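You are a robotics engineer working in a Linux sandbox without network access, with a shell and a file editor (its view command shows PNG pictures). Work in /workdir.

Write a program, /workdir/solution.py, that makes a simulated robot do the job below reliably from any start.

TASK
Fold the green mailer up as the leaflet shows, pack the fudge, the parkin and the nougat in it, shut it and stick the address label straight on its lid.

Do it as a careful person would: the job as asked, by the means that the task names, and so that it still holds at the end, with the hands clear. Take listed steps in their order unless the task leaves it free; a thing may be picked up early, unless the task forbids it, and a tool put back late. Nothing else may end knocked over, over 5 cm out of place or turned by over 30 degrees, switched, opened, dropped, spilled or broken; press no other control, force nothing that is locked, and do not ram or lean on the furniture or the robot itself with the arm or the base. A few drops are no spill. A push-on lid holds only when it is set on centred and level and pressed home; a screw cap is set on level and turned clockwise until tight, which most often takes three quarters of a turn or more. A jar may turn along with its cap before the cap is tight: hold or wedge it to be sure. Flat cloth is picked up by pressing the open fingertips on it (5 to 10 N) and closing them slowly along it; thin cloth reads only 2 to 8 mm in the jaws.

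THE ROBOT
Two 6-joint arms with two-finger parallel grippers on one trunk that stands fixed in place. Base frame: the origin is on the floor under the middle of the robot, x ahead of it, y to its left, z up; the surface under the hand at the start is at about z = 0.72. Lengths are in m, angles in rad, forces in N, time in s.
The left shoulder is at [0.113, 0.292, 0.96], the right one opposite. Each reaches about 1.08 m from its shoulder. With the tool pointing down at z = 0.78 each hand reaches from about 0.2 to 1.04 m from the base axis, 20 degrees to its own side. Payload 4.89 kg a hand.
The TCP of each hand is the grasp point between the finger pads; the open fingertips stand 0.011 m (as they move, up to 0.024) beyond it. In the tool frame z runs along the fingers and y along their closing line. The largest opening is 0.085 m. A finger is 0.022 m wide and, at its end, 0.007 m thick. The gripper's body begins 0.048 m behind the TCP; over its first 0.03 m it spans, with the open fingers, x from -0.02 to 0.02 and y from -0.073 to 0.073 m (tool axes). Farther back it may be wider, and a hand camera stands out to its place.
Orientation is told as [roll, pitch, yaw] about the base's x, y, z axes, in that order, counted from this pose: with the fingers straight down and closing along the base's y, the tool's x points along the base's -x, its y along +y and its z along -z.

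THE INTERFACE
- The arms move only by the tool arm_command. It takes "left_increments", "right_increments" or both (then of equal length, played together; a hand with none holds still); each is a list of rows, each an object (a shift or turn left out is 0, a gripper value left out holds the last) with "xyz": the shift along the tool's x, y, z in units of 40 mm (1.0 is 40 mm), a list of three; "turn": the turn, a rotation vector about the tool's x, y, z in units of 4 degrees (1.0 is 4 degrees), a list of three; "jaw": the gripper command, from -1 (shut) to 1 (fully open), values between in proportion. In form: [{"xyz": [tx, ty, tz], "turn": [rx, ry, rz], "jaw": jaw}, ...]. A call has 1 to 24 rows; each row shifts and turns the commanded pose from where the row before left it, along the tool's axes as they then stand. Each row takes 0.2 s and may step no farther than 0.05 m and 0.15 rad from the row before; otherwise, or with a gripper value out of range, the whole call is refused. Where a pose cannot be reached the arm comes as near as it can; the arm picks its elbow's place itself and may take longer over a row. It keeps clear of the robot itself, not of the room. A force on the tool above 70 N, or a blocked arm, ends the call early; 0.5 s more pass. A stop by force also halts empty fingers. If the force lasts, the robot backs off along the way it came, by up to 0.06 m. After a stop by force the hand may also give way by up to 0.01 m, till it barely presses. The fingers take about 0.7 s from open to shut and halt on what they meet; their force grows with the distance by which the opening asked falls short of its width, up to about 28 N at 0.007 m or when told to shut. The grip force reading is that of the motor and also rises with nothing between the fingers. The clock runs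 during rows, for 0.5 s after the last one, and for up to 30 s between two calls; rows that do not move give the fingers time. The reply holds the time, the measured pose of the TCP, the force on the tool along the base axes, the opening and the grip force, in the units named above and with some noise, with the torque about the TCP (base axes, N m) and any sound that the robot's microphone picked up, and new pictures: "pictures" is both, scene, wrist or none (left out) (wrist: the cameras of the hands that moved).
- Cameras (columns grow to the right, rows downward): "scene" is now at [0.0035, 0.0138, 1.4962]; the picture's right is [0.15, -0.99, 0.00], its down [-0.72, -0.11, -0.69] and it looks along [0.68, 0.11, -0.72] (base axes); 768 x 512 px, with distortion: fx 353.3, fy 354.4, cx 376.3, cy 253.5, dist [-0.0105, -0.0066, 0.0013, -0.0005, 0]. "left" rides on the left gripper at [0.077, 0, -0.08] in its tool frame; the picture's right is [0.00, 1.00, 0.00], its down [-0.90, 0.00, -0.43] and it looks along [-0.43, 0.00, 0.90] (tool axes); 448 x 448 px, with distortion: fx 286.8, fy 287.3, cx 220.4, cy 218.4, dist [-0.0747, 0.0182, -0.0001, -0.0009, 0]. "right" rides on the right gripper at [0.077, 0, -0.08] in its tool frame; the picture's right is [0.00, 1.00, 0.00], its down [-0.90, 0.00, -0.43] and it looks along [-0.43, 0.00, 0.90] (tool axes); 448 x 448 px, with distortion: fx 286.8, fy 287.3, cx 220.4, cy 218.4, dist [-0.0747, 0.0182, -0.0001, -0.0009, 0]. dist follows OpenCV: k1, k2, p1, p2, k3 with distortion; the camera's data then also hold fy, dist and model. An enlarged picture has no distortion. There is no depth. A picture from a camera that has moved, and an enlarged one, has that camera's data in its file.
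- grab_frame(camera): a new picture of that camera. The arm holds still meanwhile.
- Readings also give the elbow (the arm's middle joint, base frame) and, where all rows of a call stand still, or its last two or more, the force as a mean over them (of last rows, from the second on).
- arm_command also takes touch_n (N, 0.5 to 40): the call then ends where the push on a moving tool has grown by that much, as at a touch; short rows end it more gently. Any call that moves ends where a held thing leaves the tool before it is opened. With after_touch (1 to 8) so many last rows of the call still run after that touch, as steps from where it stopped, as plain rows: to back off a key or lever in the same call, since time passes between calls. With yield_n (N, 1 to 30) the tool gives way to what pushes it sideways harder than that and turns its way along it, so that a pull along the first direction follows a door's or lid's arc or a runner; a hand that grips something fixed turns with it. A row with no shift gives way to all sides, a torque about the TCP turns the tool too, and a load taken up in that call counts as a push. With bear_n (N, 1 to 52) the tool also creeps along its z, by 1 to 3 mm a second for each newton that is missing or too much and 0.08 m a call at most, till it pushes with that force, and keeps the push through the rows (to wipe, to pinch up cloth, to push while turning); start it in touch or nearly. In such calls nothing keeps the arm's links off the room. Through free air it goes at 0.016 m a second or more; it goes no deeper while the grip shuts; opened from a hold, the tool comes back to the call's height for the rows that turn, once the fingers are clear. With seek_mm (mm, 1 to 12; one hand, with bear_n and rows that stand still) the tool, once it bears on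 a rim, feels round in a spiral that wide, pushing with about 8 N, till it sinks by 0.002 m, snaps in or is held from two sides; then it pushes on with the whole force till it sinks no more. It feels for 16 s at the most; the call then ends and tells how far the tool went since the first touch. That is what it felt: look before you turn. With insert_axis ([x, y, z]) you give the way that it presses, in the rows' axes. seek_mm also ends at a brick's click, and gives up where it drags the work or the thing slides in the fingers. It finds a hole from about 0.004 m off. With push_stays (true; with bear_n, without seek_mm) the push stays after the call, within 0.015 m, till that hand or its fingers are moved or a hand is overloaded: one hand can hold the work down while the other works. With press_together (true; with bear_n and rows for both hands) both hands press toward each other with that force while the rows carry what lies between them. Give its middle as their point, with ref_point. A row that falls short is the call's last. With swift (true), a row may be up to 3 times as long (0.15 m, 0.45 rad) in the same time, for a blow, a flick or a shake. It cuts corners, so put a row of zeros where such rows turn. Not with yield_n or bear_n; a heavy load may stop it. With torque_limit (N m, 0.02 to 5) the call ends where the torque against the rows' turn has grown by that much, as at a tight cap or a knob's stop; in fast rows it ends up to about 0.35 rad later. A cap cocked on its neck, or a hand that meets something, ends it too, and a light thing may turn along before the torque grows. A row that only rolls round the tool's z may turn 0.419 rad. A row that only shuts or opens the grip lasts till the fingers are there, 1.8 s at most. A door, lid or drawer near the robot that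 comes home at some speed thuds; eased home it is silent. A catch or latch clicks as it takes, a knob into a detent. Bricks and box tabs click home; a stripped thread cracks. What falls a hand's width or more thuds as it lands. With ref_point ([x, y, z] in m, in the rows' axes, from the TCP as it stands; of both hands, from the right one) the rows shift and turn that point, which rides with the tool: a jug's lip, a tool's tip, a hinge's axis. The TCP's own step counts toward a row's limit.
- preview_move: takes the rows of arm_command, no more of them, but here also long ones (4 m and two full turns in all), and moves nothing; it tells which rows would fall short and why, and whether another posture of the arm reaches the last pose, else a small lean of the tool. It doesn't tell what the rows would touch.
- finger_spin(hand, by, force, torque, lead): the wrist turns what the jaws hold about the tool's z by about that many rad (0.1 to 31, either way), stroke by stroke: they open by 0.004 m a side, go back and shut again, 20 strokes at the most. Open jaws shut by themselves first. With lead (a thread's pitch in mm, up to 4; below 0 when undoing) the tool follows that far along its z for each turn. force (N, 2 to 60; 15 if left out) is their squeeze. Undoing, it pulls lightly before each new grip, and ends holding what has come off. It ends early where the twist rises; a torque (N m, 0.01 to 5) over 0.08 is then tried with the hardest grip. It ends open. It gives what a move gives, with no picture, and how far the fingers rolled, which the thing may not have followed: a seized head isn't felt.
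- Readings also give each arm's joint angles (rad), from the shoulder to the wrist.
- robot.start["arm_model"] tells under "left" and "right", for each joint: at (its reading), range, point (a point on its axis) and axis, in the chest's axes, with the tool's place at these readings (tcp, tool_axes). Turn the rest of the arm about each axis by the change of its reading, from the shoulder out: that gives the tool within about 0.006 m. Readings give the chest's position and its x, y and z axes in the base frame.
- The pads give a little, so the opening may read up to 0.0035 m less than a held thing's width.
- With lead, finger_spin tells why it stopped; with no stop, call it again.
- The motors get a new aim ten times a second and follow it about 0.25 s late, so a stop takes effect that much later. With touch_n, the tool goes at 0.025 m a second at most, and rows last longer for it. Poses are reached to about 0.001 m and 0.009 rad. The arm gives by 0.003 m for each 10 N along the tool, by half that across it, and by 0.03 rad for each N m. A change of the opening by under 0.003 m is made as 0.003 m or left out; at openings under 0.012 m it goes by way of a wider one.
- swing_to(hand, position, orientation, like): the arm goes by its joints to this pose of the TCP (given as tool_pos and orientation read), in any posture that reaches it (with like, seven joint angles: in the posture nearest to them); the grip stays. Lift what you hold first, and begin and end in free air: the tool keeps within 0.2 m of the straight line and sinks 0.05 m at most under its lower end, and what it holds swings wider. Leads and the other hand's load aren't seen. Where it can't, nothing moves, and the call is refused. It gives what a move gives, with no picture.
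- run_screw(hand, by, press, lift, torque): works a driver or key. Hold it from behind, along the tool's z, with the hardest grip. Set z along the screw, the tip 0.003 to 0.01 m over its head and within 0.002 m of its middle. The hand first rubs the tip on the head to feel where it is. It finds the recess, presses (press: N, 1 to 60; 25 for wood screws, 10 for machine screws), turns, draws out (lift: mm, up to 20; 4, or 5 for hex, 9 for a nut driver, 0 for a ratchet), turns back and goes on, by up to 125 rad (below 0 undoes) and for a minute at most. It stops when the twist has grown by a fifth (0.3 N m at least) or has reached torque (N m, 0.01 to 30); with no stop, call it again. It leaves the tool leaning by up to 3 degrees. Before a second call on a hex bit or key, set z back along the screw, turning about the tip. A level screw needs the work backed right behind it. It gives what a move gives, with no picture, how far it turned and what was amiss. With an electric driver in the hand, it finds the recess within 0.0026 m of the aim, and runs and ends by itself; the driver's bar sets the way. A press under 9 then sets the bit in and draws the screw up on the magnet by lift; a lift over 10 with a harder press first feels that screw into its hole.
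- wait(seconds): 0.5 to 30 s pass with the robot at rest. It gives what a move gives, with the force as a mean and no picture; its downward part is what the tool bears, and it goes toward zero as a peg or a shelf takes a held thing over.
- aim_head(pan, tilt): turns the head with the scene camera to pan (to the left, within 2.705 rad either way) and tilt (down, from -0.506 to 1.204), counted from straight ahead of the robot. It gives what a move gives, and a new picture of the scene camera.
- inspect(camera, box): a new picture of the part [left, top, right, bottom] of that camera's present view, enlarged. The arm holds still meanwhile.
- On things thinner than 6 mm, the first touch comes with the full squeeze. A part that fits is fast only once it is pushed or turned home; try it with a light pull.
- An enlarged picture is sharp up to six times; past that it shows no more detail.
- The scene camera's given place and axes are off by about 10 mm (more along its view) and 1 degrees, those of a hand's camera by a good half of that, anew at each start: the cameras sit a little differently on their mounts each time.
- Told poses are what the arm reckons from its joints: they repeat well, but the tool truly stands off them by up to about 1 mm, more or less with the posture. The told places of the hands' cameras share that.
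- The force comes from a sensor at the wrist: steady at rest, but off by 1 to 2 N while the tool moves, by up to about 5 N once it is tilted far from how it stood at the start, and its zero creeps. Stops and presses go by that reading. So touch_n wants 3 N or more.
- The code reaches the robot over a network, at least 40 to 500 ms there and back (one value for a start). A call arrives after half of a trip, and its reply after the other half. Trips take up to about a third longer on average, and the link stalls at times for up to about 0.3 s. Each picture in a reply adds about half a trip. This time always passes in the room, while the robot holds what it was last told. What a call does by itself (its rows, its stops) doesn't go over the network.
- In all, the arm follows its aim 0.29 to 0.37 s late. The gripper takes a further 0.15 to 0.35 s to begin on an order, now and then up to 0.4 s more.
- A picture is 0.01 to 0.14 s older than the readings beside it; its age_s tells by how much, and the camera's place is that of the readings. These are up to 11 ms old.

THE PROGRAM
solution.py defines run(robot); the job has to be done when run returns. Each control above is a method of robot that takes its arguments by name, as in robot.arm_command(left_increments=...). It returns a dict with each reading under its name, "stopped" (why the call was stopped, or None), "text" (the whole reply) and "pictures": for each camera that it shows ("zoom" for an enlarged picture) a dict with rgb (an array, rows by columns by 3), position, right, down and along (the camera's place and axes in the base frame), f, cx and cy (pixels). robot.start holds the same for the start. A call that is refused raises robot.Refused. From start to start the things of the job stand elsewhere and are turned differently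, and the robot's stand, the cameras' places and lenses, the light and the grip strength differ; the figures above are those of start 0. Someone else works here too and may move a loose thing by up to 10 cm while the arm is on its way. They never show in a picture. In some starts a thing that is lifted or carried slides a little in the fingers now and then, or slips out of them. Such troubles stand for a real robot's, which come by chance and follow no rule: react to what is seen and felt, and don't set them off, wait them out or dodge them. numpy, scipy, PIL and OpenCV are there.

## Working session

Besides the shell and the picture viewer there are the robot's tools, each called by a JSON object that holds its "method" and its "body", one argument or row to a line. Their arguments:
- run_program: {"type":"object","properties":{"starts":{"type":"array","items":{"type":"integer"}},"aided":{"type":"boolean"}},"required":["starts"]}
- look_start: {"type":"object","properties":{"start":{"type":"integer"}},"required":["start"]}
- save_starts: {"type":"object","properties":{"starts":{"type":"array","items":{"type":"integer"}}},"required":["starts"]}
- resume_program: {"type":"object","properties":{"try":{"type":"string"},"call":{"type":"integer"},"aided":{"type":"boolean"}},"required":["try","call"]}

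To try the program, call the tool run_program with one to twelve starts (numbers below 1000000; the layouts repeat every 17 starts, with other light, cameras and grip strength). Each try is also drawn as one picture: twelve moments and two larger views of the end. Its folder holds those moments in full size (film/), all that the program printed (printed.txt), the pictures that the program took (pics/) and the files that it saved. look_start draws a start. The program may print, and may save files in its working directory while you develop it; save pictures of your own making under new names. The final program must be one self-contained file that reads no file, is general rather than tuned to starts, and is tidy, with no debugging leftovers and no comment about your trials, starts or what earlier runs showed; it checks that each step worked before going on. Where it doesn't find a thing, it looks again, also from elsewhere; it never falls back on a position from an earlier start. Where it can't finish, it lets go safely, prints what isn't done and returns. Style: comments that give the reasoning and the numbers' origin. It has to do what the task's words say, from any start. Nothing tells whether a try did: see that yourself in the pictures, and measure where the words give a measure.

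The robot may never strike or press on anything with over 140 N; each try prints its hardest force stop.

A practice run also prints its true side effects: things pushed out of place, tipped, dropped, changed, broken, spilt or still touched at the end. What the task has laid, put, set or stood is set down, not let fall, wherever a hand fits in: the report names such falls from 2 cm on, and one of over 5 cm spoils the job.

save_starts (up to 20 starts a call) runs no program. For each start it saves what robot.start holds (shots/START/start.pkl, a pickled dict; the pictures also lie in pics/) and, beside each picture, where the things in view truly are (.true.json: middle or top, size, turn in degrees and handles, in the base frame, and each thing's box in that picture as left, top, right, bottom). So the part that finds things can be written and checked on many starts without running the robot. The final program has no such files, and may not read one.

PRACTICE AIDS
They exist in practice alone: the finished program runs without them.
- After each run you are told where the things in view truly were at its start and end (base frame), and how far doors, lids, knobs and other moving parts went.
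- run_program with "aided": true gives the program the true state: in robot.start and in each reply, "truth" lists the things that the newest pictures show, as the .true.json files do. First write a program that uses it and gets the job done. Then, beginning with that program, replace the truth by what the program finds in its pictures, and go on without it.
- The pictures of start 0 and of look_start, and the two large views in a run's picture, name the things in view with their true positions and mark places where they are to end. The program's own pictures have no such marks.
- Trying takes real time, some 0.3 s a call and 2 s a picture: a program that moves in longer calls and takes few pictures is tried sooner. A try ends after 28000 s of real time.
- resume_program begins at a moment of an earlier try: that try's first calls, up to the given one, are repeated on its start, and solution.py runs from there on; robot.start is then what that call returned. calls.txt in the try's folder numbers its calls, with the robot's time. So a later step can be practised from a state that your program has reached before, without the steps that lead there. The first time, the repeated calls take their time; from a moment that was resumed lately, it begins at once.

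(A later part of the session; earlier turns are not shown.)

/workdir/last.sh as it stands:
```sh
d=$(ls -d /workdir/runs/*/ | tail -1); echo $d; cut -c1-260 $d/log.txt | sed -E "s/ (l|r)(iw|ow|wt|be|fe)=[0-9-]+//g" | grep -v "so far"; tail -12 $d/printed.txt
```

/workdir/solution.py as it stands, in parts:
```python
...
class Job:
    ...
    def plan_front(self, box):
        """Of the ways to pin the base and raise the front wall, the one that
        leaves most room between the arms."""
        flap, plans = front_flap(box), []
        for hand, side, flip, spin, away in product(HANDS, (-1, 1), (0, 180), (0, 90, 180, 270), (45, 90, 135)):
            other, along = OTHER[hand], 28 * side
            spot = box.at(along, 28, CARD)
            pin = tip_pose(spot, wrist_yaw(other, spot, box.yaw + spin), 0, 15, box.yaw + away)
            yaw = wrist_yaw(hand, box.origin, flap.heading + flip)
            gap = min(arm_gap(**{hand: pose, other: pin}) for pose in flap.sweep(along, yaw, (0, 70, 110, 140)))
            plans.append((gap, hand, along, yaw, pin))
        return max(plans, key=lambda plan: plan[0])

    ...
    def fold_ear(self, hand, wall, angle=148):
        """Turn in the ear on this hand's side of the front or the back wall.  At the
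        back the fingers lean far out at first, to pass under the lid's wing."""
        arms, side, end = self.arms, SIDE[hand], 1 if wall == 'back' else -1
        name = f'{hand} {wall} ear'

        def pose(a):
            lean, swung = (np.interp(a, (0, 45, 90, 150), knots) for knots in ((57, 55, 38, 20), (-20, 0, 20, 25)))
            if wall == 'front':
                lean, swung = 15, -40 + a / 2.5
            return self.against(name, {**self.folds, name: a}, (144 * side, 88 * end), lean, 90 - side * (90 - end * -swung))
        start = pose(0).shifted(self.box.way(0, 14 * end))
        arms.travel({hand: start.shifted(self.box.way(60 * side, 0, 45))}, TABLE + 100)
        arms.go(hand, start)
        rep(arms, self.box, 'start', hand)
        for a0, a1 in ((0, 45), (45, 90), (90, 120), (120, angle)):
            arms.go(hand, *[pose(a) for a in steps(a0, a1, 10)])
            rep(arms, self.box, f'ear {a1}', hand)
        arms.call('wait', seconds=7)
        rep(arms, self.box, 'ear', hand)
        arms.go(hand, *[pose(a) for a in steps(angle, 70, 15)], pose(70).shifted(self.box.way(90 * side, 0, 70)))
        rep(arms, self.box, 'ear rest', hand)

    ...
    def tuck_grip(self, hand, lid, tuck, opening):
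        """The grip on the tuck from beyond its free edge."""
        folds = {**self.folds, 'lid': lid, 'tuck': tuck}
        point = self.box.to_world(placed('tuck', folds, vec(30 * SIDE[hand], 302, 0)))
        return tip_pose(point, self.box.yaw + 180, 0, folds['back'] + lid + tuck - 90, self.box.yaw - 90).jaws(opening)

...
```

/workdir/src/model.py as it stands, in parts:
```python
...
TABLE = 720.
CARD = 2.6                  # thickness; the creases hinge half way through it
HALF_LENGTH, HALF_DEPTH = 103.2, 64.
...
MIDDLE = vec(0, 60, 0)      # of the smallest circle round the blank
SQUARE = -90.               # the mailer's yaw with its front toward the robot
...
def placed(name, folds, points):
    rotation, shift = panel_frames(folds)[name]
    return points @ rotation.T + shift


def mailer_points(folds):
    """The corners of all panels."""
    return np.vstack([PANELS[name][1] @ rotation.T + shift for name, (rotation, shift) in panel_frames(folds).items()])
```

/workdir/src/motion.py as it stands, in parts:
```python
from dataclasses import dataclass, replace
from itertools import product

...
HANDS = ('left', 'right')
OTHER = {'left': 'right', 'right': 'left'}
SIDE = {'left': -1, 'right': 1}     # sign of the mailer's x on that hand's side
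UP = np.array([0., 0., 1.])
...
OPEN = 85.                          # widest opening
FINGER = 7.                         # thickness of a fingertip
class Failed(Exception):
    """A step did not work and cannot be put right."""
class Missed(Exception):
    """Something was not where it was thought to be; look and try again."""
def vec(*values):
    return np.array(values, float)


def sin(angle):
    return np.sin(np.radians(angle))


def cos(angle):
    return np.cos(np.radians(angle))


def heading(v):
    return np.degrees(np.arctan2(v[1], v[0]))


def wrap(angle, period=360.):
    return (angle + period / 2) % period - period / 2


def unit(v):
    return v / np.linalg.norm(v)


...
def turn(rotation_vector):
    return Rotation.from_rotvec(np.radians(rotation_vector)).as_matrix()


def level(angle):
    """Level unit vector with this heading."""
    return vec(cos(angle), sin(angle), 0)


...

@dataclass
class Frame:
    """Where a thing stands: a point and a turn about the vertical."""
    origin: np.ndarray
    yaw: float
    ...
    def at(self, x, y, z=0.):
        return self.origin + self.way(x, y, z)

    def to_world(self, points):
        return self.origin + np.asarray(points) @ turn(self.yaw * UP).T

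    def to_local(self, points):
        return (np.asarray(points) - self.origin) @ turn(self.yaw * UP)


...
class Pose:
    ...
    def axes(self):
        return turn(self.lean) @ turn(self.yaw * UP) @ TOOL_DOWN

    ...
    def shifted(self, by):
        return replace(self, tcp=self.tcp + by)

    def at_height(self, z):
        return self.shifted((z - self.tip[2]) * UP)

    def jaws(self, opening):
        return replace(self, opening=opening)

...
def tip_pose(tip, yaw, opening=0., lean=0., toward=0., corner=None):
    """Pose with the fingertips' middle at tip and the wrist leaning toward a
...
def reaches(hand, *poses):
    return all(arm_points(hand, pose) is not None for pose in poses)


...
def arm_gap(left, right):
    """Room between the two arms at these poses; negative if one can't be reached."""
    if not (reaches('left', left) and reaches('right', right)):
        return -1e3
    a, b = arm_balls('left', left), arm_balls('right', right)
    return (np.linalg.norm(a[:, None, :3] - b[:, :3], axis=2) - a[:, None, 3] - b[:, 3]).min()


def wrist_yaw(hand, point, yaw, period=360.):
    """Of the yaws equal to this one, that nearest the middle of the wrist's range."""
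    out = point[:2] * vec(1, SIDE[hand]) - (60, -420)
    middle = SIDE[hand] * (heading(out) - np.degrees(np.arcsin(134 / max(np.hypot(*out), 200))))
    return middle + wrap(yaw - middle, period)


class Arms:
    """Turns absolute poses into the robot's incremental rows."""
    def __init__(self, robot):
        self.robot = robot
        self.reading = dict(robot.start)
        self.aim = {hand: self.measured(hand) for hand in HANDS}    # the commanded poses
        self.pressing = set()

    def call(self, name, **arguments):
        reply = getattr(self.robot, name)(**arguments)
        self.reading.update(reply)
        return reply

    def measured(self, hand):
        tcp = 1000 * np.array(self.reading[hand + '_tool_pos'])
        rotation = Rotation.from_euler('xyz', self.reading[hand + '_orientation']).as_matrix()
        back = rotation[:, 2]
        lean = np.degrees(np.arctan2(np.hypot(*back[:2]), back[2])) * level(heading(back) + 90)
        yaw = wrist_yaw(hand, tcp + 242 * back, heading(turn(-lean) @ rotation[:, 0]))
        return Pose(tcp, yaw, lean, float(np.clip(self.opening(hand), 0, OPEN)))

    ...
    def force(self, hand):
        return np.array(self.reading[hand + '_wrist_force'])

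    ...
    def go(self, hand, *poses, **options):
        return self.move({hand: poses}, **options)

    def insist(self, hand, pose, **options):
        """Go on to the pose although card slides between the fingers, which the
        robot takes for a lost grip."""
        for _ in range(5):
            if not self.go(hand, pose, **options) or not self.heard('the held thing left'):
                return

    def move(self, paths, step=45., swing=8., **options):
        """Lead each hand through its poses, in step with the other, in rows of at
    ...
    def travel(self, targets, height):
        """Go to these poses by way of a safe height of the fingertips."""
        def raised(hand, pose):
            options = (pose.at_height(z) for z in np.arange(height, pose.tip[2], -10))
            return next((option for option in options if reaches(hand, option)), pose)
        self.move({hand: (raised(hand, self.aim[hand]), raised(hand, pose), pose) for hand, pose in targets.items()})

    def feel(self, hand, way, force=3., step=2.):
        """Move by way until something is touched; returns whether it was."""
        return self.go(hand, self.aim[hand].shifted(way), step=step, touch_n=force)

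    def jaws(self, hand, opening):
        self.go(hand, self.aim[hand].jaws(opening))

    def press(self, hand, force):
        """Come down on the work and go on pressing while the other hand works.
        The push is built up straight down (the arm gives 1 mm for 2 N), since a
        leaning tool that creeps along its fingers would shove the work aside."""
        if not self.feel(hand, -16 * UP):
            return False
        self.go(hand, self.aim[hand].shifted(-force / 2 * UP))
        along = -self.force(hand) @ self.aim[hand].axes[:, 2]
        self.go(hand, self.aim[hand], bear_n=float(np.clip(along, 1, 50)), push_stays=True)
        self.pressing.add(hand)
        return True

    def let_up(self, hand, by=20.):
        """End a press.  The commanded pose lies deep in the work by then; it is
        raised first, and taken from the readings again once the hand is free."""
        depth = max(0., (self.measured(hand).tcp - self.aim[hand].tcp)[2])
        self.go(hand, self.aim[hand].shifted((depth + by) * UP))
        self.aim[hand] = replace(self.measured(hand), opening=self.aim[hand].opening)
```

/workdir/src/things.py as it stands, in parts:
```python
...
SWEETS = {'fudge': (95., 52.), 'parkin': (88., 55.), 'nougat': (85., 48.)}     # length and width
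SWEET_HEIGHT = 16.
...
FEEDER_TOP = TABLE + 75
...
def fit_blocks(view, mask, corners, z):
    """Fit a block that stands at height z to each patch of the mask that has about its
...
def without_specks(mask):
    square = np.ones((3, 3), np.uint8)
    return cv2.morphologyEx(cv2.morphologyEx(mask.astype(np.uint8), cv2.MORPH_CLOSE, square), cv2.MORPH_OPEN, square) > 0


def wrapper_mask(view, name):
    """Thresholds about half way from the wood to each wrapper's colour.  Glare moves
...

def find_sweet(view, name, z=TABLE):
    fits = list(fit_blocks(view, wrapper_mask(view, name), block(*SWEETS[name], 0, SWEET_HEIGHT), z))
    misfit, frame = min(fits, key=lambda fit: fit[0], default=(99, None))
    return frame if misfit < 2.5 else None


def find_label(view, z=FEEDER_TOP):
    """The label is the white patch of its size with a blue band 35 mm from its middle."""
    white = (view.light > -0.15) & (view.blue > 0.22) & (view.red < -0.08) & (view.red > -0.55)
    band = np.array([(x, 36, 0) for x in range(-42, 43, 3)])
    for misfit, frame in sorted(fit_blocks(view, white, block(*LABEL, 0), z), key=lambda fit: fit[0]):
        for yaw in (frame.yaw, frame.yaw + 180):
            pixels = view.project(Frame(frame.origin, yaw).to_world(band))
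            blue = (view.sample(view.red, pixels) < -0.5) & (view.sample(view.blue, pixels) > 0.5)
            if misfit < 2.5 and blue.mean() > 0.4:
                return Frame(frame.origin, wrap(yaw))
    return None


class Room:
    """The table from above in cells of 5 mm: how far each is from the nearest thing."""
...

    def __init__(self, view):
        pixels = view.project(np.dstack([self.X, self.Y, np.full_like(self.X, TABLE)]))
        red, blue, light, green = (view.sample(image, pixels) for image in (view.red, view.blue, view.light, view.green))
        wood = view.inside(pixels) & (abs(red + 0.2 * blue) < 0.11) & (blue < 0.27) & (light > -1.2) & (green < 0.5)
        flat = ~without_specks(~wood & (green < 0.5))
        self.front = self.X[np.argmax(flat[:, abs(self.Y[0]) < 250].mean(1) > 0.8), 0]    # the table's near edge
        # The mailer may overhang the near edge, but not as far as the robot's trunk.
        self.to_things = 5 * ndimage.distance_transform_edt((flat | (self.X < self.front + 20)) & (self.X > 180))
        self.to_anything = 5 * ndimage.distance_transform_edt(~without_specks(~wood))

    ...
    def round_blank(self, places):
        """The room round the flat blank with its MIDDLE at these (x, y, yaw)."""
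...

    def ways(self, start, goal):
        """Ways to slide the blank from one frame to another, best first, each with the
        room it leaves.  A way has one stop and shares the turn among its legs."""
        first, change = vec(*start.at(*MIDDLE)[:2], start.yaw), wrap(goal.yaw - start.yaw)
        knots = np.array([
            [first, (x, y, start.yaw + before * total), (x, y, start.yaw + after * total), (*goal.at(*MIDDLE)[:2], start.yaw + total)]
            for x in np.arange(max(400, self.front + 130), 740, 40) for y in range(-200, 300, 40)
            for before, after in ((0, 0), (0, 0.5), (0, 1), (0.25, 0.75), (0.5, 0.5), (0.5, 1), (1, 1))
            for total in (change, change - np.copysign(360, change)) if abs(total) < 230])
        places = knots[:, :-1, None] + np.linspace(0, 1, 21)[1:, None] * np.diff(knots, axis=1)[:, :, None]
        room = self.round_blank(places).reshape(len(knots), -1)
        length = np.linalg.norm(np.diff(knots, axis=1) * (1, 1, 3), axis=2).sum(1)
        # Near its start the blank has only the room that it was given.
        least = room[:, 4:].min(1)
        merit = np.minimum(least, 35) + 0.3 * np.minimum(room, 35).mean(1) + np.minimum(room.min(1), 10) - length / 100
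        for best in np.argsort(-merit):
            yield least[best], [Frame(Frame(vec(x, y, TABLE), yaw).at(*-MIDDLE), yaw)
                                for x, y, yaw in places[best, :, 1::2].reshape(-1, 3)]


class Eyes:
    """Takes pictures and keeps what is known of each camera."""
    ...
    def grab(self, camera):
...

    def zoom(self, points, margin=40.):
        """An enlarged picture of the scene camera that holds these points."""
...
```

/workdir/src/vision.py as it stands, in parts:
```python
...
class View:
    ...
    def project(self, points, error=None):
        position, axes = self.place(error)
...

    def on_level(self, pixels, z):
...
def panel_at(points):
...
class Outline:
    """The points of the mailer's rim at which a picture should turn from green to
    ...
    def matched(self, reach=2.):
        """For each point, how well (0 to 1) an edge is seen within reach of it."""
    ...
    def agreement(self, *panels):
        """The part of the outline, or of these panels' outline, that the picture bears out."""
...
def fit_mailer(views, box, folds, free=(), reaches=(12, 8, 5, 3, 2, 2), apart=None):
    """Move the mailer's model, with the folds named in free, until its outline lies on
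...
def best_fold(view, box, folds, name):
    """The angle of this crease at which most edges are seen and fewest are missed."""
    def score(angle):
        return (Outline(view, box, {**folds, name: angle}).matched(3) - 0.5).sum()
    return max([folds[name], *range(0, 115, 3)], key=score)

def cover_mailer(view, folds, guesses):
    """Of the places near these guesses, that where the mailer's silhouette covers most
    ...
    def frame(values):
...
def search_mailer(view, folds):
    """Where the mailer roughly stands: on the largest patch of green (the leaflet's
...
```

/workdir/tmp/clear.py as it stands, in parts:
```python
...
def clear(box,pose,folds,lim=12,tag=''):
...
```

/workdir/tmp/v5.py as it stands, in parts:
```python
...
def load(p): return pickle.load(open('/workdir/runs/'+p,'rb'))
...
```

View /workdir/tmp/a.png

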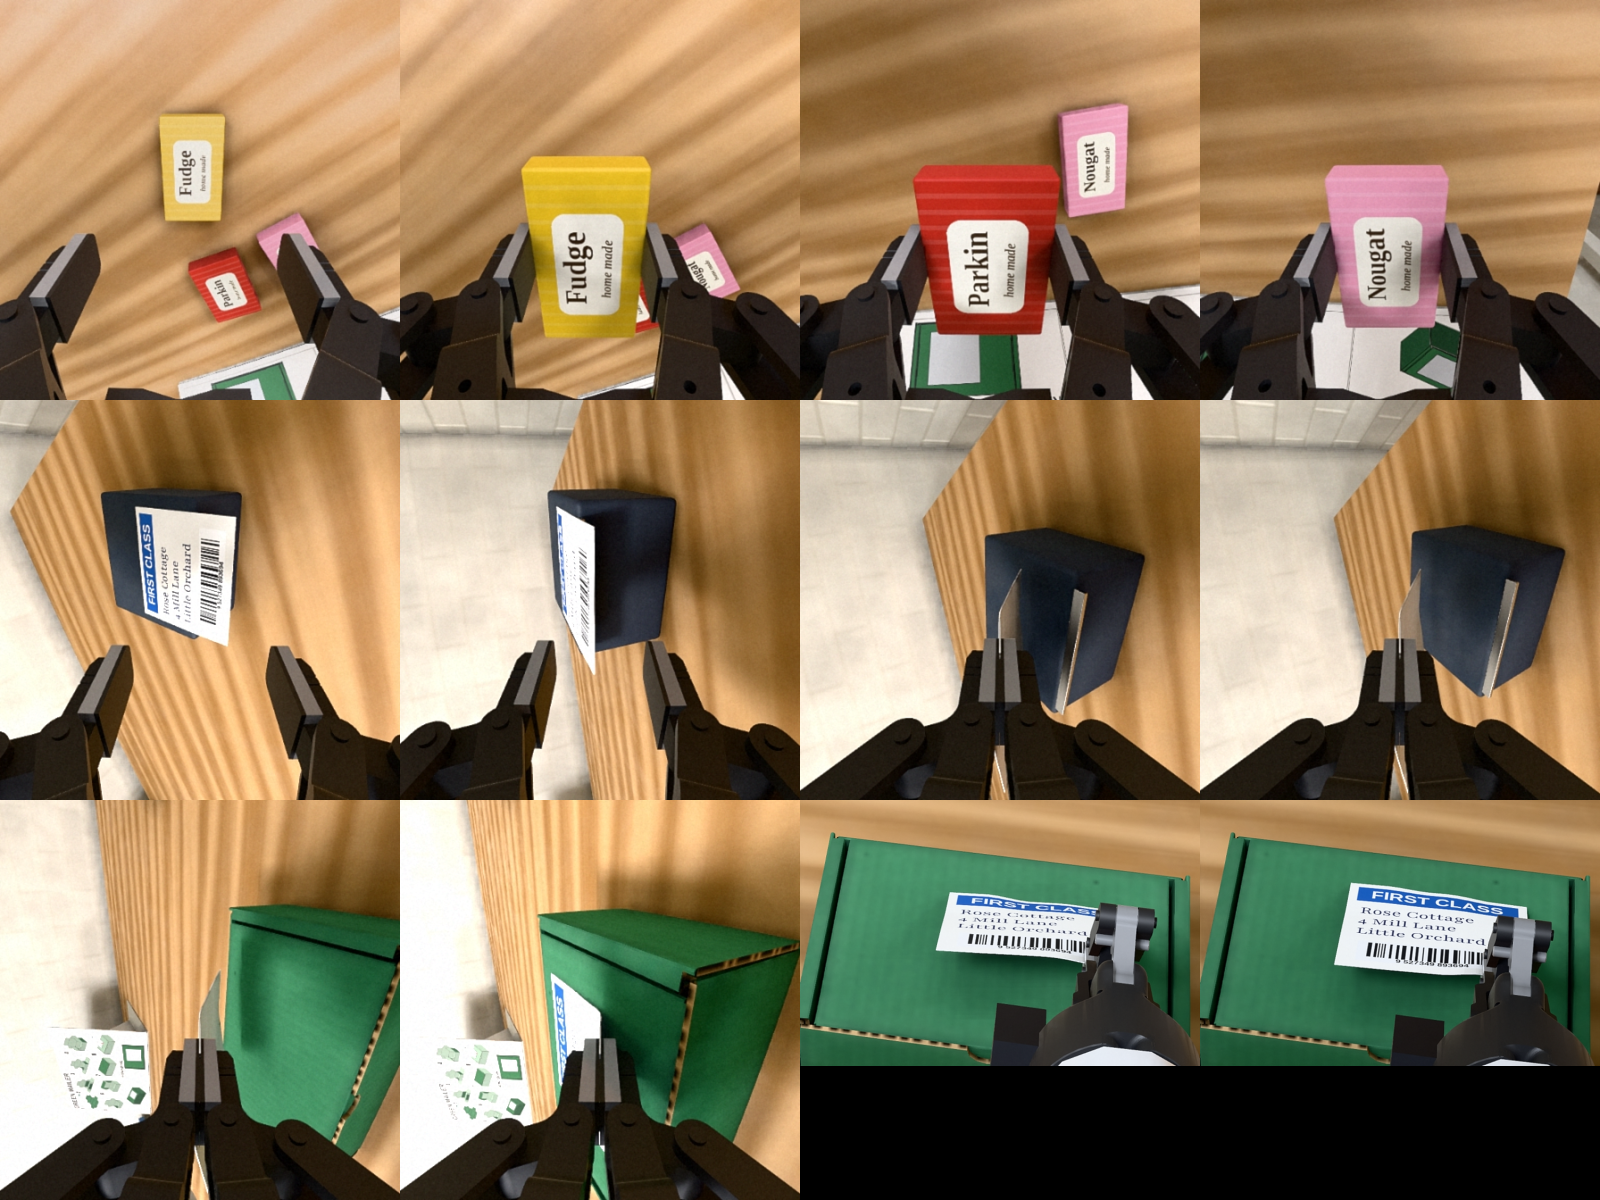

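```bash
cd /workdir && sed -n '/^def run(robot)/,$p' runs/045_start0/solution.py; cut -c1-220 runs/045_start0/log.txt | sed -E "s/ [a-z]{1,3}=[0-9-]+ / /g; s/ [a-z]{1,3}=[0-9-]+ / /g" | head -30; cut -c1-220 runs/046_start0/log.txt | sed -E "s/ [a-z]{1,3}=[0-9-]+ / /g; s/ [a-z]{1,3}=[0-9-]+ / /g"| head -34; cut -c1-200 runs/034_start0/log.txt| sed -E "s/ (l|r)(iw|ow|wt|be|fe)=[0-9-]+//g"
```

```text
def run(robot):
    j,g,b=resume(robot,front=89,back=89)
    j.height=TABLE+200; h='right'
    L=Frame(vec(806,-307,795),-115); M=Frame(L.at(36,0),L.yaw); D=32
    g.travel({h:tile(h,M,D,55,50)},j.height)
    g.aim[h]=replace(g.measured(h),opening=50)
    g.go(h,tile(h,M,D,15,50),step=10)
    g.jaws(h,0); rep(g,L,f'jaws f={g.reading[h+"_finger_force"]}',h); hand(g,h,'gripped')
    for z in (14,25,50,80):
        g.insist(h,tile(h,M,D,15).shifted(z*UP)); rep(g,L,f'lift {z}',h); hand(g,h,'p')
        if g.force(h)[2]<-8: return
    zoom(g,L.at(0,0,50),130)
    T=Frame(b.at(18+36,0,76),b.yaw)
    g.go(h,tile(h,T,D,15).shifted(80*UP),step=20,swing=4); rep(g,b,'over',h); hand(g,h,'over'); zoom(g,b.at(0,0,100),130)
[3 707s] jaws f=20.3 |r tip=[ 36.1 -27.6 8.2] e=[0.2 0.4 0.2] F=[ 0.1 -1.3 0.5] o=0.5 rlw=96 box=[-145. -427. -74.],-91.0,0
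       ([0.808, -0.307, 0.803], -115.0, 0, [0.794, 0.812]) ([0.84, -0.323, 0.757], -115.0, 0, [0.72, 0.795])
[5 709s] lift 14 |r tip=[ 36.2 -27.7 22.6] e=[0.3 0.3 0.6] F=[-0.2 -2. -0.8] o=0.5 row=90 rwt=84
       ([0.808, -0.307, 0.811], -115.0, 15, [0.795, 0.826]) ([0.839, -0.323, 0.757], -116.0, 0, [0.72, 0.795])
[7 711s] lift 25 |r tip=[ 36. -27.4 32.8] e=[ 0.1 0.6 -0.2] F=[ 0.3 -1.3 -1.1] o=0.5 row=90 rwt=84
       ([0.806, -0.307, 0.816], -115.0, 24, [0.795, 0.837]) ([0.839, -0.323, 0.757], -116.0, 0, [0.72, 0.795])
[9 713s] lift 50 |r tip=[ 36.1 -27.5 58.2] e=[0.2 0.5 0.2] F=[-0.1 -1.6 -0.9] o=0.5 row=90 rwt=84
       ([0.797, -0.304, 0.831], -110.0, 46, [0.795, 0.867]) ([0.839, -0.323, 0.757], -116.0, 0, [0.72, 0.795])
[11 714s] lift 80 |r tip=[ 36.3 -28.1 88.3] e=[ 0.4 -0.1 0.3] F=[-0.3 -1.2 -1. ] o=0.5 row=90 rwt=84
       ([0.796, -0.304, 0.86], -109.0, 45, [0.823, 0.896]) ([0.839, -0.323, 0.757], -116.0, 0, [0.72, 0.795])
[15 721s] over |r tip=[ 54.5 -29.2 163.1] e=[ 0.6 -1.2 -0.9] F=[ 0. -1.7 -0.7] o=0.5 llw=97 riw=96 tf=90
       ([0.47, -0.015, 0.859], -85.0, 45, [0.823, 0.896])
[1 724s] z 50 |r tip=[ 53.9 -28. 133.6] e=[-0.2 0. 0.6] F=[-0.3 -1.4 -0.1] o=0.5 liw=98 l=90 rwt=84 box=[0. 0. 1.],-91.0,0
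       ([0.472, -0.014, 0.831], -87.0, 45, [0.795, 0.867])
[4 727s] z 40 |r tip=[ 53.9 -28.2 123.8] e=[-0.2 -0.2 0.8] F=[-0.1 -1.8 -0.4] o=0.5 liw=98 l=90 rwt=84 box=[0. 0. 1.],-91.0,0
       ([0.475, -0.013, 0.825], -89.0, 38, [0.795, 0.854])
[6 729s] z 30 |r tip=[ 54.1 -28.4 113.5] e=[-0. -0.4 0.5] F=[-0.4 -1.7 -0.3] o=0.5 liw=98 l=90 rwt=84 box=[0. 0. 1.],-91.0,0
       ([0.478, -0.013, 0.819], -91.0, 29, [0.796, 0.843])
[8 731s] z 20 |r tip=[ 54.1 -28.5 104.1] e=[-0. -0.5 1.1] F=[-0.1 -1.6 -0.6] o=0.5 liw=98 l=90 rwt=84 box=[0. 0. 1.],-91.0,0
       ([0.479, -0.013, 0.814], -91.0, 20, [0.796, 0.833])
[10 733s] z 10 |r tip=[ 54.2 -28.7 94.3] e=[ 0.1 -0.7 1.3] F=[-0.4 -1.5 -0.5] o=0.5 liw=98 l=90 rwt=84 box=[0. 0. 1.],-91.0,0
       ([0.48, -0.013, 0.809], -92.0, 11, [0.796, 0.823])
[12 735s] z 5 |r tip=[ 54. -28.6 89.2] e=[-0.1 -0.6 1.2] F=[-0.6 -1.5 -0.5] o=0.5 liw=98 l=90 rwt=84 box=[0. 0. 1.],-91.0,0
       ([0.48, -0.013, 0.807], -92.0, 7, [0.796, 0.818])
[14 737s] z 2 |r tip=[ 54.1 -28.5 86. ] e=[-0. -0.5 1. ] F=[-0.5 -1.8 -0.2] o=0.5 liw=98 l=90 rwt=84 box=[0. 0. 1.],-91.0,0
       ([0.48, -0.013, 0.805], -92.0, 5, [0.795, 0.815])
[16 739s] z 0 |r tip=[ 53.9 -28.7 84.1] e=[-0.2 -0.7 1.1] F=[-0.5 -1.6 -0.4] o=0.5 liw=98 l=90 rwt=84 box=[0. 0. 1.],-91.0,0
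       ([0.48, -0.013, 0.804], -92.0, 1, [0.795, 0.813])
       ([0.48, -0.013, 0.804], -92.0, 1, [0.795, 0.813])
43.063773538513885
   [20]> stopped in row 6 (left hand): the force on the tool changed by as much as was asked; the commanded pose now lies on the row's line, as far along as the tool got
[22 748s] pin |l tip=[10.1 16.9 80. ] e=[ 0. -1. 2.5] F=[-0.4 -0.7 6.3] o=0.0 liw=98 l=90 row=90 box=[0. 0. 1.],-91.0,0
       ([0.48, -0.013, 0.803], -92.0, 1, [0.794, 0.812])
[24 751s] open |r tip=[ 54.1 -28.6 83.9] e=[-0.1 -0.2 0.8] F=[-0.2 -1.9 -0.6] o=12.0 liw=98 l=91 row=90 box=[ 0. -1. 1.],-91.0,0
       ([0.479, -0.013, 0.8], -92.0, 2, [0.792, 0.808])
[26 754s] out |r tip=[ 53.9 -61.5 104.2] e=[-0.1 0.4 0.2] F=[-0.4 -1.4 -0.6] o=12.0 liw=98 l=91 row=90 box=[ 0. -1. 1.],-91.0,0
       ([0.479, -0.013, 0.794], -92.0, 2, [0.792, 0.797])
[31 760s] label box=[ 0. -1. 1.],-91.0,0
       ([0.479, -0.013, 0.794], -92.0, 2, [0.792, 0.797])
{'name': 'address label', 'centre': [0.479, -0.013, 0.794], 'size': [0.1, 0.092, 0.0], 'yaw': -92.0, 'tilt': 2, 'foot_top_z': [0.792, 0.797]}
[1 645s] astride |r tip=[ 30.1 48. 199.6] e=[0.1 0.4 0.8] F=[-2.2 0.7 0.4] o=69.6 bw=90 fw=90 llw=97 l=1 rlw=96 tf=50 box=[0. 0. 1.],-91.0,0
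[2 647s] shut 5 50 |r tip=[ 29.7 43.2 196.3] e=[-0.3 0.5 0.2] F=[-1.9 0.7 0.1] o=63.6 bw=90 fw=90 llw=97 l=3 rlw=96 tf=51 box=[0. 0. 1.],-91.0,0
[3 649s] shut 12 65 |r tip=[ 29.8 26.5 188.7] e=[-0.2 0.4 0.9] F=[-1. 0.8 1.2] o=60.7 fw=90 llw=97 l=10 rlw=96 tf=61 box=[0. 0. 1.],-91.0,0
[4 651s] shut 20 80 |r tip=[ 30.3 10.9 176.9] e=[0.4 0.4 0.9] F=[0.5 0.6 3.3] o=55.2 fw=90 llw=97 l=18 rlw=96 tf=78 box=[0. 0. 1.],-91.0,0
[5 654s] shut 30 95 |r tip=[ 30.1 -4.2 162.3] e=[0.1 0. 2. ] F=[-1.1 -1.2 4.2] o=49.7 fw=90 llw=97 l=28 rlw=96 tf=93 box=[0. 0. 1.],-91.0,0
[6 656s] shut 40 106 |r tip=[ 30.4 -15.1 146.2] e=[0.5 0.2 1.8] F=[ 0.8 -2.2 4.4] o=45.1 fw=90 llw=97 l=37 rlw=96 tf=106 box=[0. 0. 1.],-91.0,0
[9 659s] shut 50 106 |r tip=[ 30.2 -26.7 131.1] e=[ 0.2 -0.4 1.6] F=[ 0.1 -1.6 3.3] o=45.6 fw=90 llw=97 l=46 rlw=96 tf=106 box=[0. 0. 1.],-91.0,0
[10 662s] shut 58 106 |r tip=[ 30.5 -33. 117.5] e=[ 0.6 -0.1 1.2] F=[ 1.1 -2.1 2.9] o=45.6 fw=90 llw=97 l=54 rlw=96 tf=107 box=[0. 0. 1.],-91.0,0
[11 663s] shut 64 106 |r tip=[ 30.3 -37. 107.4] e=[ 0.4 -0.1 1.7] F=[-1.2 -2. 2.1] o=45.6 fw=90 llw=97 l=60 rlw=96 tf=107 box=[0. 0. 1.],-91.0,0
[12 665s] shut 70 104 |r tip=[ 30.6 -40.9 95.6] e=[ 0.6 -0.8 0.7] F=[ 0.1 -3.3 2.2] o=45.6 fw=90 llw=97 l=67 rlw=96 tf=105 box=[0. 0. 1.],-91.0,0
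[14 667s] press 70 |r tip=[ 30.2 -45.8 93.9] e=[0.2 0.2 0.4] F=[ 0.3 -1. 0.1] o=56.4 fw=90 llw=97 l=67 rlw=96 tf=104 box=[0. 0. 1.],-91.0,0
[15 670s] press 72 |r tip=[ 30. -51.4 99.9] e=[ 0.1 -0.2 0.6] F=[0.3 0. 0.8] o=56.4 fw=89 llw=97 l=69 rlw=96 tf=104 box=[0. 0. 1.],-91.0,0
[16 673s] press 75 |r tip=[ 30.1 -54. 104.7] e=[ 0.1 -0.4 0.5] F=[0.4 0.5 2.6] o=56.4 fw=89 llw=97 l=72 rlw=96 tf=102 box=[0. 0. 1.],-91.0,0
[17 674s] press 78 |r tip=[ 29.9 -52.3 103.8] e=[-0.1 -1.2 0.3] F=[ 0.1 -0.7 1.8] o=50.4 fw=89 llw=97 l=76 rlw=96 tf=101 box=[0. 0. 1.],-91.0,0
[18 676s] press 80 |r tip=[ 30.1 -28.6 93.2] e=[ 0.1 -0.7 -0.5] F=[-0.4 -0.6 1.6] o=0.0 fw=89 llw=97 l=78 rlw=96 tf=99 box=[0. 0. 1.],-91.0,0
[19 678s] press 84 |r tip=[ 29.7 -29.5 87.7] e=[-0.3 -0.6 0.5] F=[-0.6 1. 2. ] o=0.0 fw=89 llw=97 l=82 rlw=96 tf=97 box=[0. 0. 1.],-91.0,0
[20 679s] press 87 |r tip=[ 29.6 -30.2 82.6] e=[-0.3 -0.7 0.4] F=[ 0.9 -0.9 1.8] o=0.0 fw=89 llw=97 l=85 rlw=96 tf=94 box=[0. 0. 1.],-91.0,0
[21 681s] press 90 |r tip=[ 30.1 -30.8 77.5] e=[ 0.1 -1. 0.2] F=[0.3 0.7 2.4] o=0.0 fw=89 llw=97 l=88 rlw=96 tf=92 box=[0. 0. 1.],-91.0,0
[22 682s] press 92 |r tip=[ 30.2 -31. 74.2] e=[ 0.2 -1.1 0.2] F=[0.4 0.4 2.6] o=0.0 fw=89 llw=97 l=90 rlw=96 tf=90 box=[0. 0. 1.],-91.0,0
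[24 691s] pressed |r tip=[ 30.2 -31. 74. ] e=[ 0.2 -1.1 0. ] F=[0.3 0.1 2. ] o=0.0 fw=89 llw=97 l=90 rlw=96 tf=90 box=[0. 0. 1.],-91.0,0
[25 694s] shut |r tip=[ 30.6 -30.7 149.7] e=[ 0.6 -0.8 -0.3] F=[ 0.1 -0.5 0.2] o=0.0 fw=89 llw=97 l=90 rlw=96 tf=90 box=[0. 0. 1.],-91.0,0
[29 699s] shut box=[0. 0. 1.],-91.0,0
[32 721s] shut2 box=[0. 0. 1.],-91.0,0
```

```bash
cd /workdir && cp -r src old/src_ctx4 && cat > src/bench.py <<'E'


# ---------------------------------------------------------------------------
# What all steps share: looking at the mailer, holding it, trying again
# ---------------------------------------------------------------------------

CLEAR = TABLE + 140         # fingertips pass over the walls, the sweets and the feeder
PARK = {hand: tip_pose(vec(400, -520 * SIDE[hand], TABLE + 300), 0) for hand in HANDS}    # out of the camera's way
ATTEMPTS = 4


def within_reach(hand, pose):
    """The pose, drawn toward the middle of the hand's range as far as it takes."""
    way = (vec(450, -300 * SIDE[hand], 0) - pose.tcp) * (1, 1, 0)
    return next(option for option in (pose.shifted(t * way) for t in np.linspace(0, 1, 21)) if reaches(hand, option))


class Bench:
    def __init__(self, robot):
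        self.arms = Arms(robot)
        self.eyes = Eyes(self.arms)
        self.box = None     # the mailer's frame
        self.folds = {}     # the angle of each crease that has been worked

    def park(self, *hands):
        away = {hand: PARK[hand] for hand in hands or HANDS if np.linalg.norm(self.arms.aim[hand].tcp - PARK[hand].tcp) > 10}
        if away:
            self.arms.travel(away, CLEAR)

    def withdraw(self):
        for hand in HANDS:
            self.arms.let_up(hand)
        self.park()

    def look_down(self, hand, point, spin=0., height=280.):
        """A picture of the hand's camera from over this point."""
        tip = vec(*point[:2], TABLE + height)
        self.arms.travel({hand: within_reach(hand, tip_pose(tip, wrist_middle(hand, tip) + spin, OPEN))}, tip[2])
        return self.eyes.grab(hand)

    def overviews(self):
        """Pictures of the table: from the head, then from each hand in turn."""
        self.park()
        yield self.eyes.grab('scene')
        for hand in HANDS:
            view = self.look_down(hand, vec(650, -300 * SIDE[hand]), height=340)
            self.park()
            yield view

    def picture(self, box, *states):
        return self.eyes.zoom(box.to_world(np.vstack([mailer_points(folds) for folds in states])))

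    def find_blank(self):
        for view in self.overviews():
            box = search_mailer(view, {})
            if box:
                box, _ = fit_mailer([view], box, {})
                if Outline(view, box, {}).agreement() > 0.6:
                    return box
        raise Failed('the mailer is not to be seen')

    def calibrate(self):
        """The cameras sit up to 10 mm and 1 degree off on their mounts, and the folding
        needs 2 mm.  The flat blank is their target: a hand that sees it with its wrist
        turned both ways tells its true place, and with that the head's error."""
        for _ in range(ATTEMPTS):
            box = self.find_blank()
            views = [self.picture(box, {})]
            places = [fit_mailer(views, box, {})[0]]
            for hand in HANDS:
                for spin in (-80, 80):
                    view = self.look_down(hand, box.at(*MIDDLE), spin)
                    views.append(view)
                    places.append(fit_mailer([view], cover_mailer(view, {}, [box]), {})[0])
                self.park(hand)
            self.box, _ = fit_mailer(views, places[0], {}, apart=places)
            # If the blank was moved meanwhile, the pictures do not agree with each other.
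            again, _ = fit_mailer([self.picture(box, {})], places[0], {})
            if gap_between(again, places[0]) < 1.5 and min(Outline(view, self.box, {}).agreement() for view in views) > 0.6:
                self.eyes.errors.update({view.camera: view.error for view in views})
                return
        raise Failed('the pictures of the blank do not agree')

    def see(self, **expected):
        """Park the hands and find the mailer again: where it was, or else anywhere.
        The creases named have been worked, and should rest at these angles."""
        self.park()
        hoped = {**self.folds, **expected}
        free = {*expected, *({'front', 'back', 'lid'} & set(hoped))}
        guesses = (search_mailer(view, folds) for view in self.overviews() for folds in (hoped, self.folds))
        for guess in filter(None, chain([self.box], guesses)):
            view = self.picture(guess, hoped, self.folds)
            box, folds = fit_mailer([view], guess, hoped, free)
            for name in expected:
                folds[name] = best_fold(view, box, folds, name)
            box, folds = fit_mailer([view], box, folds, free)
            if Outline(view, box, folds).agreement() > 0.65:
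                self.box, self.folds = box, folds
                return view
        raise Failed('the mailer is not to be seen')

    def check(self):
        """A glance past the arms: is the mailer still in its place?"""
        view = self.picture(self.box, self.folds)
        box, _ = fit_mailer([view], self.box, self.folds, reaches=(6, 4, 3, 2))
        if gap_between(box, self.box) > 6 or Outline(view, box, self.folds).agreement() < 0.5:
            raise Missed('the mailer has been moved')
        self.box = box

    def achieve(self, step, done, trouble, **expected):
        """Do a step, and look whether it is done; if not, do it again."""
        for _ in range(ATTEMPTS):
            try:
                step()
                self.see(**expected)
            except Missed:
                self.withdraw()
                self.see(**{name: self.folds.get(name, 0) for name in expected})
            if done():
                return
        raise Failed(trouble)

    def come_down(self, hand, pose):
        """Come down to a pose from above, softly, in case something is in the way."""
        if self.arms.go(hand, pose, touch_n=7.):
            raise Missed('the hand met something')

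    def onto_mailer(self, hand, pose):
        """Go over the pose, see that the mailer has not been moved, and come down."""
        self.arms.travel({hand: raised(hand, pose, max(CLEAR - 40, pose.tip[2] + 30))}, CLEAR)
        self.check()
        self.come_down(hand, pose)

    def pin(self, hand, pose, force):
        self.onto_mailer(hand, pose.shifted(10 * UP))
        if not self.arms.press(hand, force):
            raise Missed('the mailer was not under the hand')
        self.check()

    def slide(self, hand, spot, by, force):
        """Press on a thing at this spot and draw it along the table.  The fingers lean
        the way that it goes, as far as they must to reach."""
        poses = (tip_pose(spot, wrist_yaw(hand, spot, heading(by)), 0, lean, heading(by), -UP) for lean in range(0, 51, 10))
        pose = next((pose for pose in poses if reaches(hand, pose.shifted(60 * UP), pose.shifted(-20 * UP))), None)
        if pose is None:
            raise Failed('a thing lies out of reach')
        self.arms.travel({hand: pose.shifted(40 * UP)}, CLEAR)
        if self.arms.feel(hand, -44 * UP):
            pressed = self.arms.aim[hand].shifted(-force / 2 * UP)
            self.arms.go(hand, pressed, pressed.shifted(by), step=8)
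        self.arms.let_up(hand)
E
cat > src/fold.py <<'E'


# ---------------------------------------------------------------------------
# Folding the tray
# ---------------------------------------------------------------------------

PRY = 56.                   # opening of the jaws that raise a flap
# A crease sets slowly: held for 8 s, it springs back to 0.6 of its bend.  Front and
# back wall can be bent until their ears meet the side flaps, and then rest at 80 degrees.
DWELL = 8.
WALL_BEND, EAR_BEND, WING_BEND, TUCK_BEND = 143., 148., 165., 85.


class Flap:
    """All that hangs on one crease of the base, taken as one stiff panel."""

    def __init__(self, box, facing, distance, length, mirror=1):
        self.heading, self.mirror = box.yaw + facing, mirror
        self.out, self.along = level(self.heading), level(self.heading + 90 * mirror)
        self.crease = box.origin + distance * self.out + CARD / 2 * UP
        self.length = length
        self.pried = min(22., length / 6)    # how high its edge is lifted by friction

    def point(self, radius, angle, along):
        """A point on its outer face when it is raised by angle."""
        ray, normal = (cos(a) * self.out + sin(a) * UP for a in (angle, angle - 90))
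        return self.crease + along * self.along + radius * ray + CARD / 2 * normal

    def pusher(self, point, yaw, lean=0.):
        """Fingers side by side along the crease, leaning outward, with the middle
        of their tips' inner edge at point."""
        return tip_pose(point, yaw, PRY, lean, self.heading, corner=-self.out)

    def prier(self, point, yaw, finger, skew, roll):
        """Open fingers with the outer corner of one (+1 or -1 along the crease) at
        point; skew turns finger +1 ahead of the other, and roll raises it."""
        return tip_pose(point, yaw + skew * self.mirror, PRY, roll, self.heading - 90 * self.mirror,
                        corner=finger * self.along - self.out)

    def sweep(self, along, yaw, angles, lean):
        """Poses that push it through these angles.  While it is flatter than the
        fingers, its free edge rides on their side, held by friction and so by a
        squeeze along the card, until the push is steeper than the friction angle
        of 30 degrees.  Later the tips push on its face, and low down, where they
        bend no other crease."""
        poses = []
        for angle in angles:
            tilt = min(lean, angle / 3)
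            depth = np.interp(angle, (10, 50), (self.pried - 2, 12))
            squeeze = np.interp(self.length * sin(angle), (30, 70), (2, 0.5))
            if angle < 90 - tilt:
                point = self.point(self.length - squeeze, angle, along) - depth * (sin(tilt) * self.out + cos(tilt) * UP)
            else:
                radius = self.length - squeeze - depth
                point = self.point(np.interp(angle, (100, 130), (radius, min(radius, 95))), angle, along)
            poses.append(self.pusher(point, yaw, tilt))
        return poses

    def bend(self, along, yaw, angles, lean):
        radius = min(self.length - 12.5, 95)
        return [self.pusher(self.point(radius, angle, along), yaw, lean) for angle in angles]


def front_flap(box, mirror):
    return Flap(box, -90, HALF_DEPTH, 72.6, mirror)


def back_flap(box):
    return Flap(box, 90, HALF_DEPTH, 264.)


def side_flap(box, side):
    return Flap(box, 90 - 90 * side, HALF_LENGTH, 152., side)


def plan_front(box):
    """Of the ways to pin the base and raise the front wall, that which leaves most
    room between the arms: (room, hand, mirror, yaw, the other hand's pose).  The
    finger that pries keeps clear of the thumb notch, and the pin is in line with it."""
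    plans = []
    for hand, mirror, flip, spin, away in product(HANDS, (-1, 1), (0, 180), (0, 90, 180, 270), (45, 90, 135)):
        other, flap, spot = OTHER[hand], front_flap(box, mirror), box.at(22 * mirror, 28, CARD)
        pin = tip_pose(spot, wrist_yaw(other, spot, box.yaw + spin), 0, 15, box.yaw + away)
        yaw = wrist_yaw(hand, box.origin, flap.heading + flip)
        poses = [flap.prier(flap.point(flap.length + 12, 0, 25), yaw, 1, 6, roll) for roll in (0, 10)]
        gap = min(arm_gap(**{hand: pose, other: pin}) for pose in poses + flap.sweep(-10, yaw, (20, 70, 110, WALL_BEND), 15))
        if reaches(other, pin.shifted(60 * UP)) and reaches(hand, poses[0].shifted(60 * UP)):
            plans.append((gap, hand, mirror, yaw, pin))
    return max(plans, key=lambda plan: plan[0], default=(-1e3,))


def handle(box, yaw, opening=0.):
    """The grip on the raised front wall, below its thumb notch."""
    return tip_pose(box.at(0, -HALF_DEPTH, 32), yaw).jaws(opening)


class Folder(Bench):
    def pry(self, hand, flap, along, yaw, squeeze):
        """Get a finger below the edge of a flap that lies flat, and return the flap's
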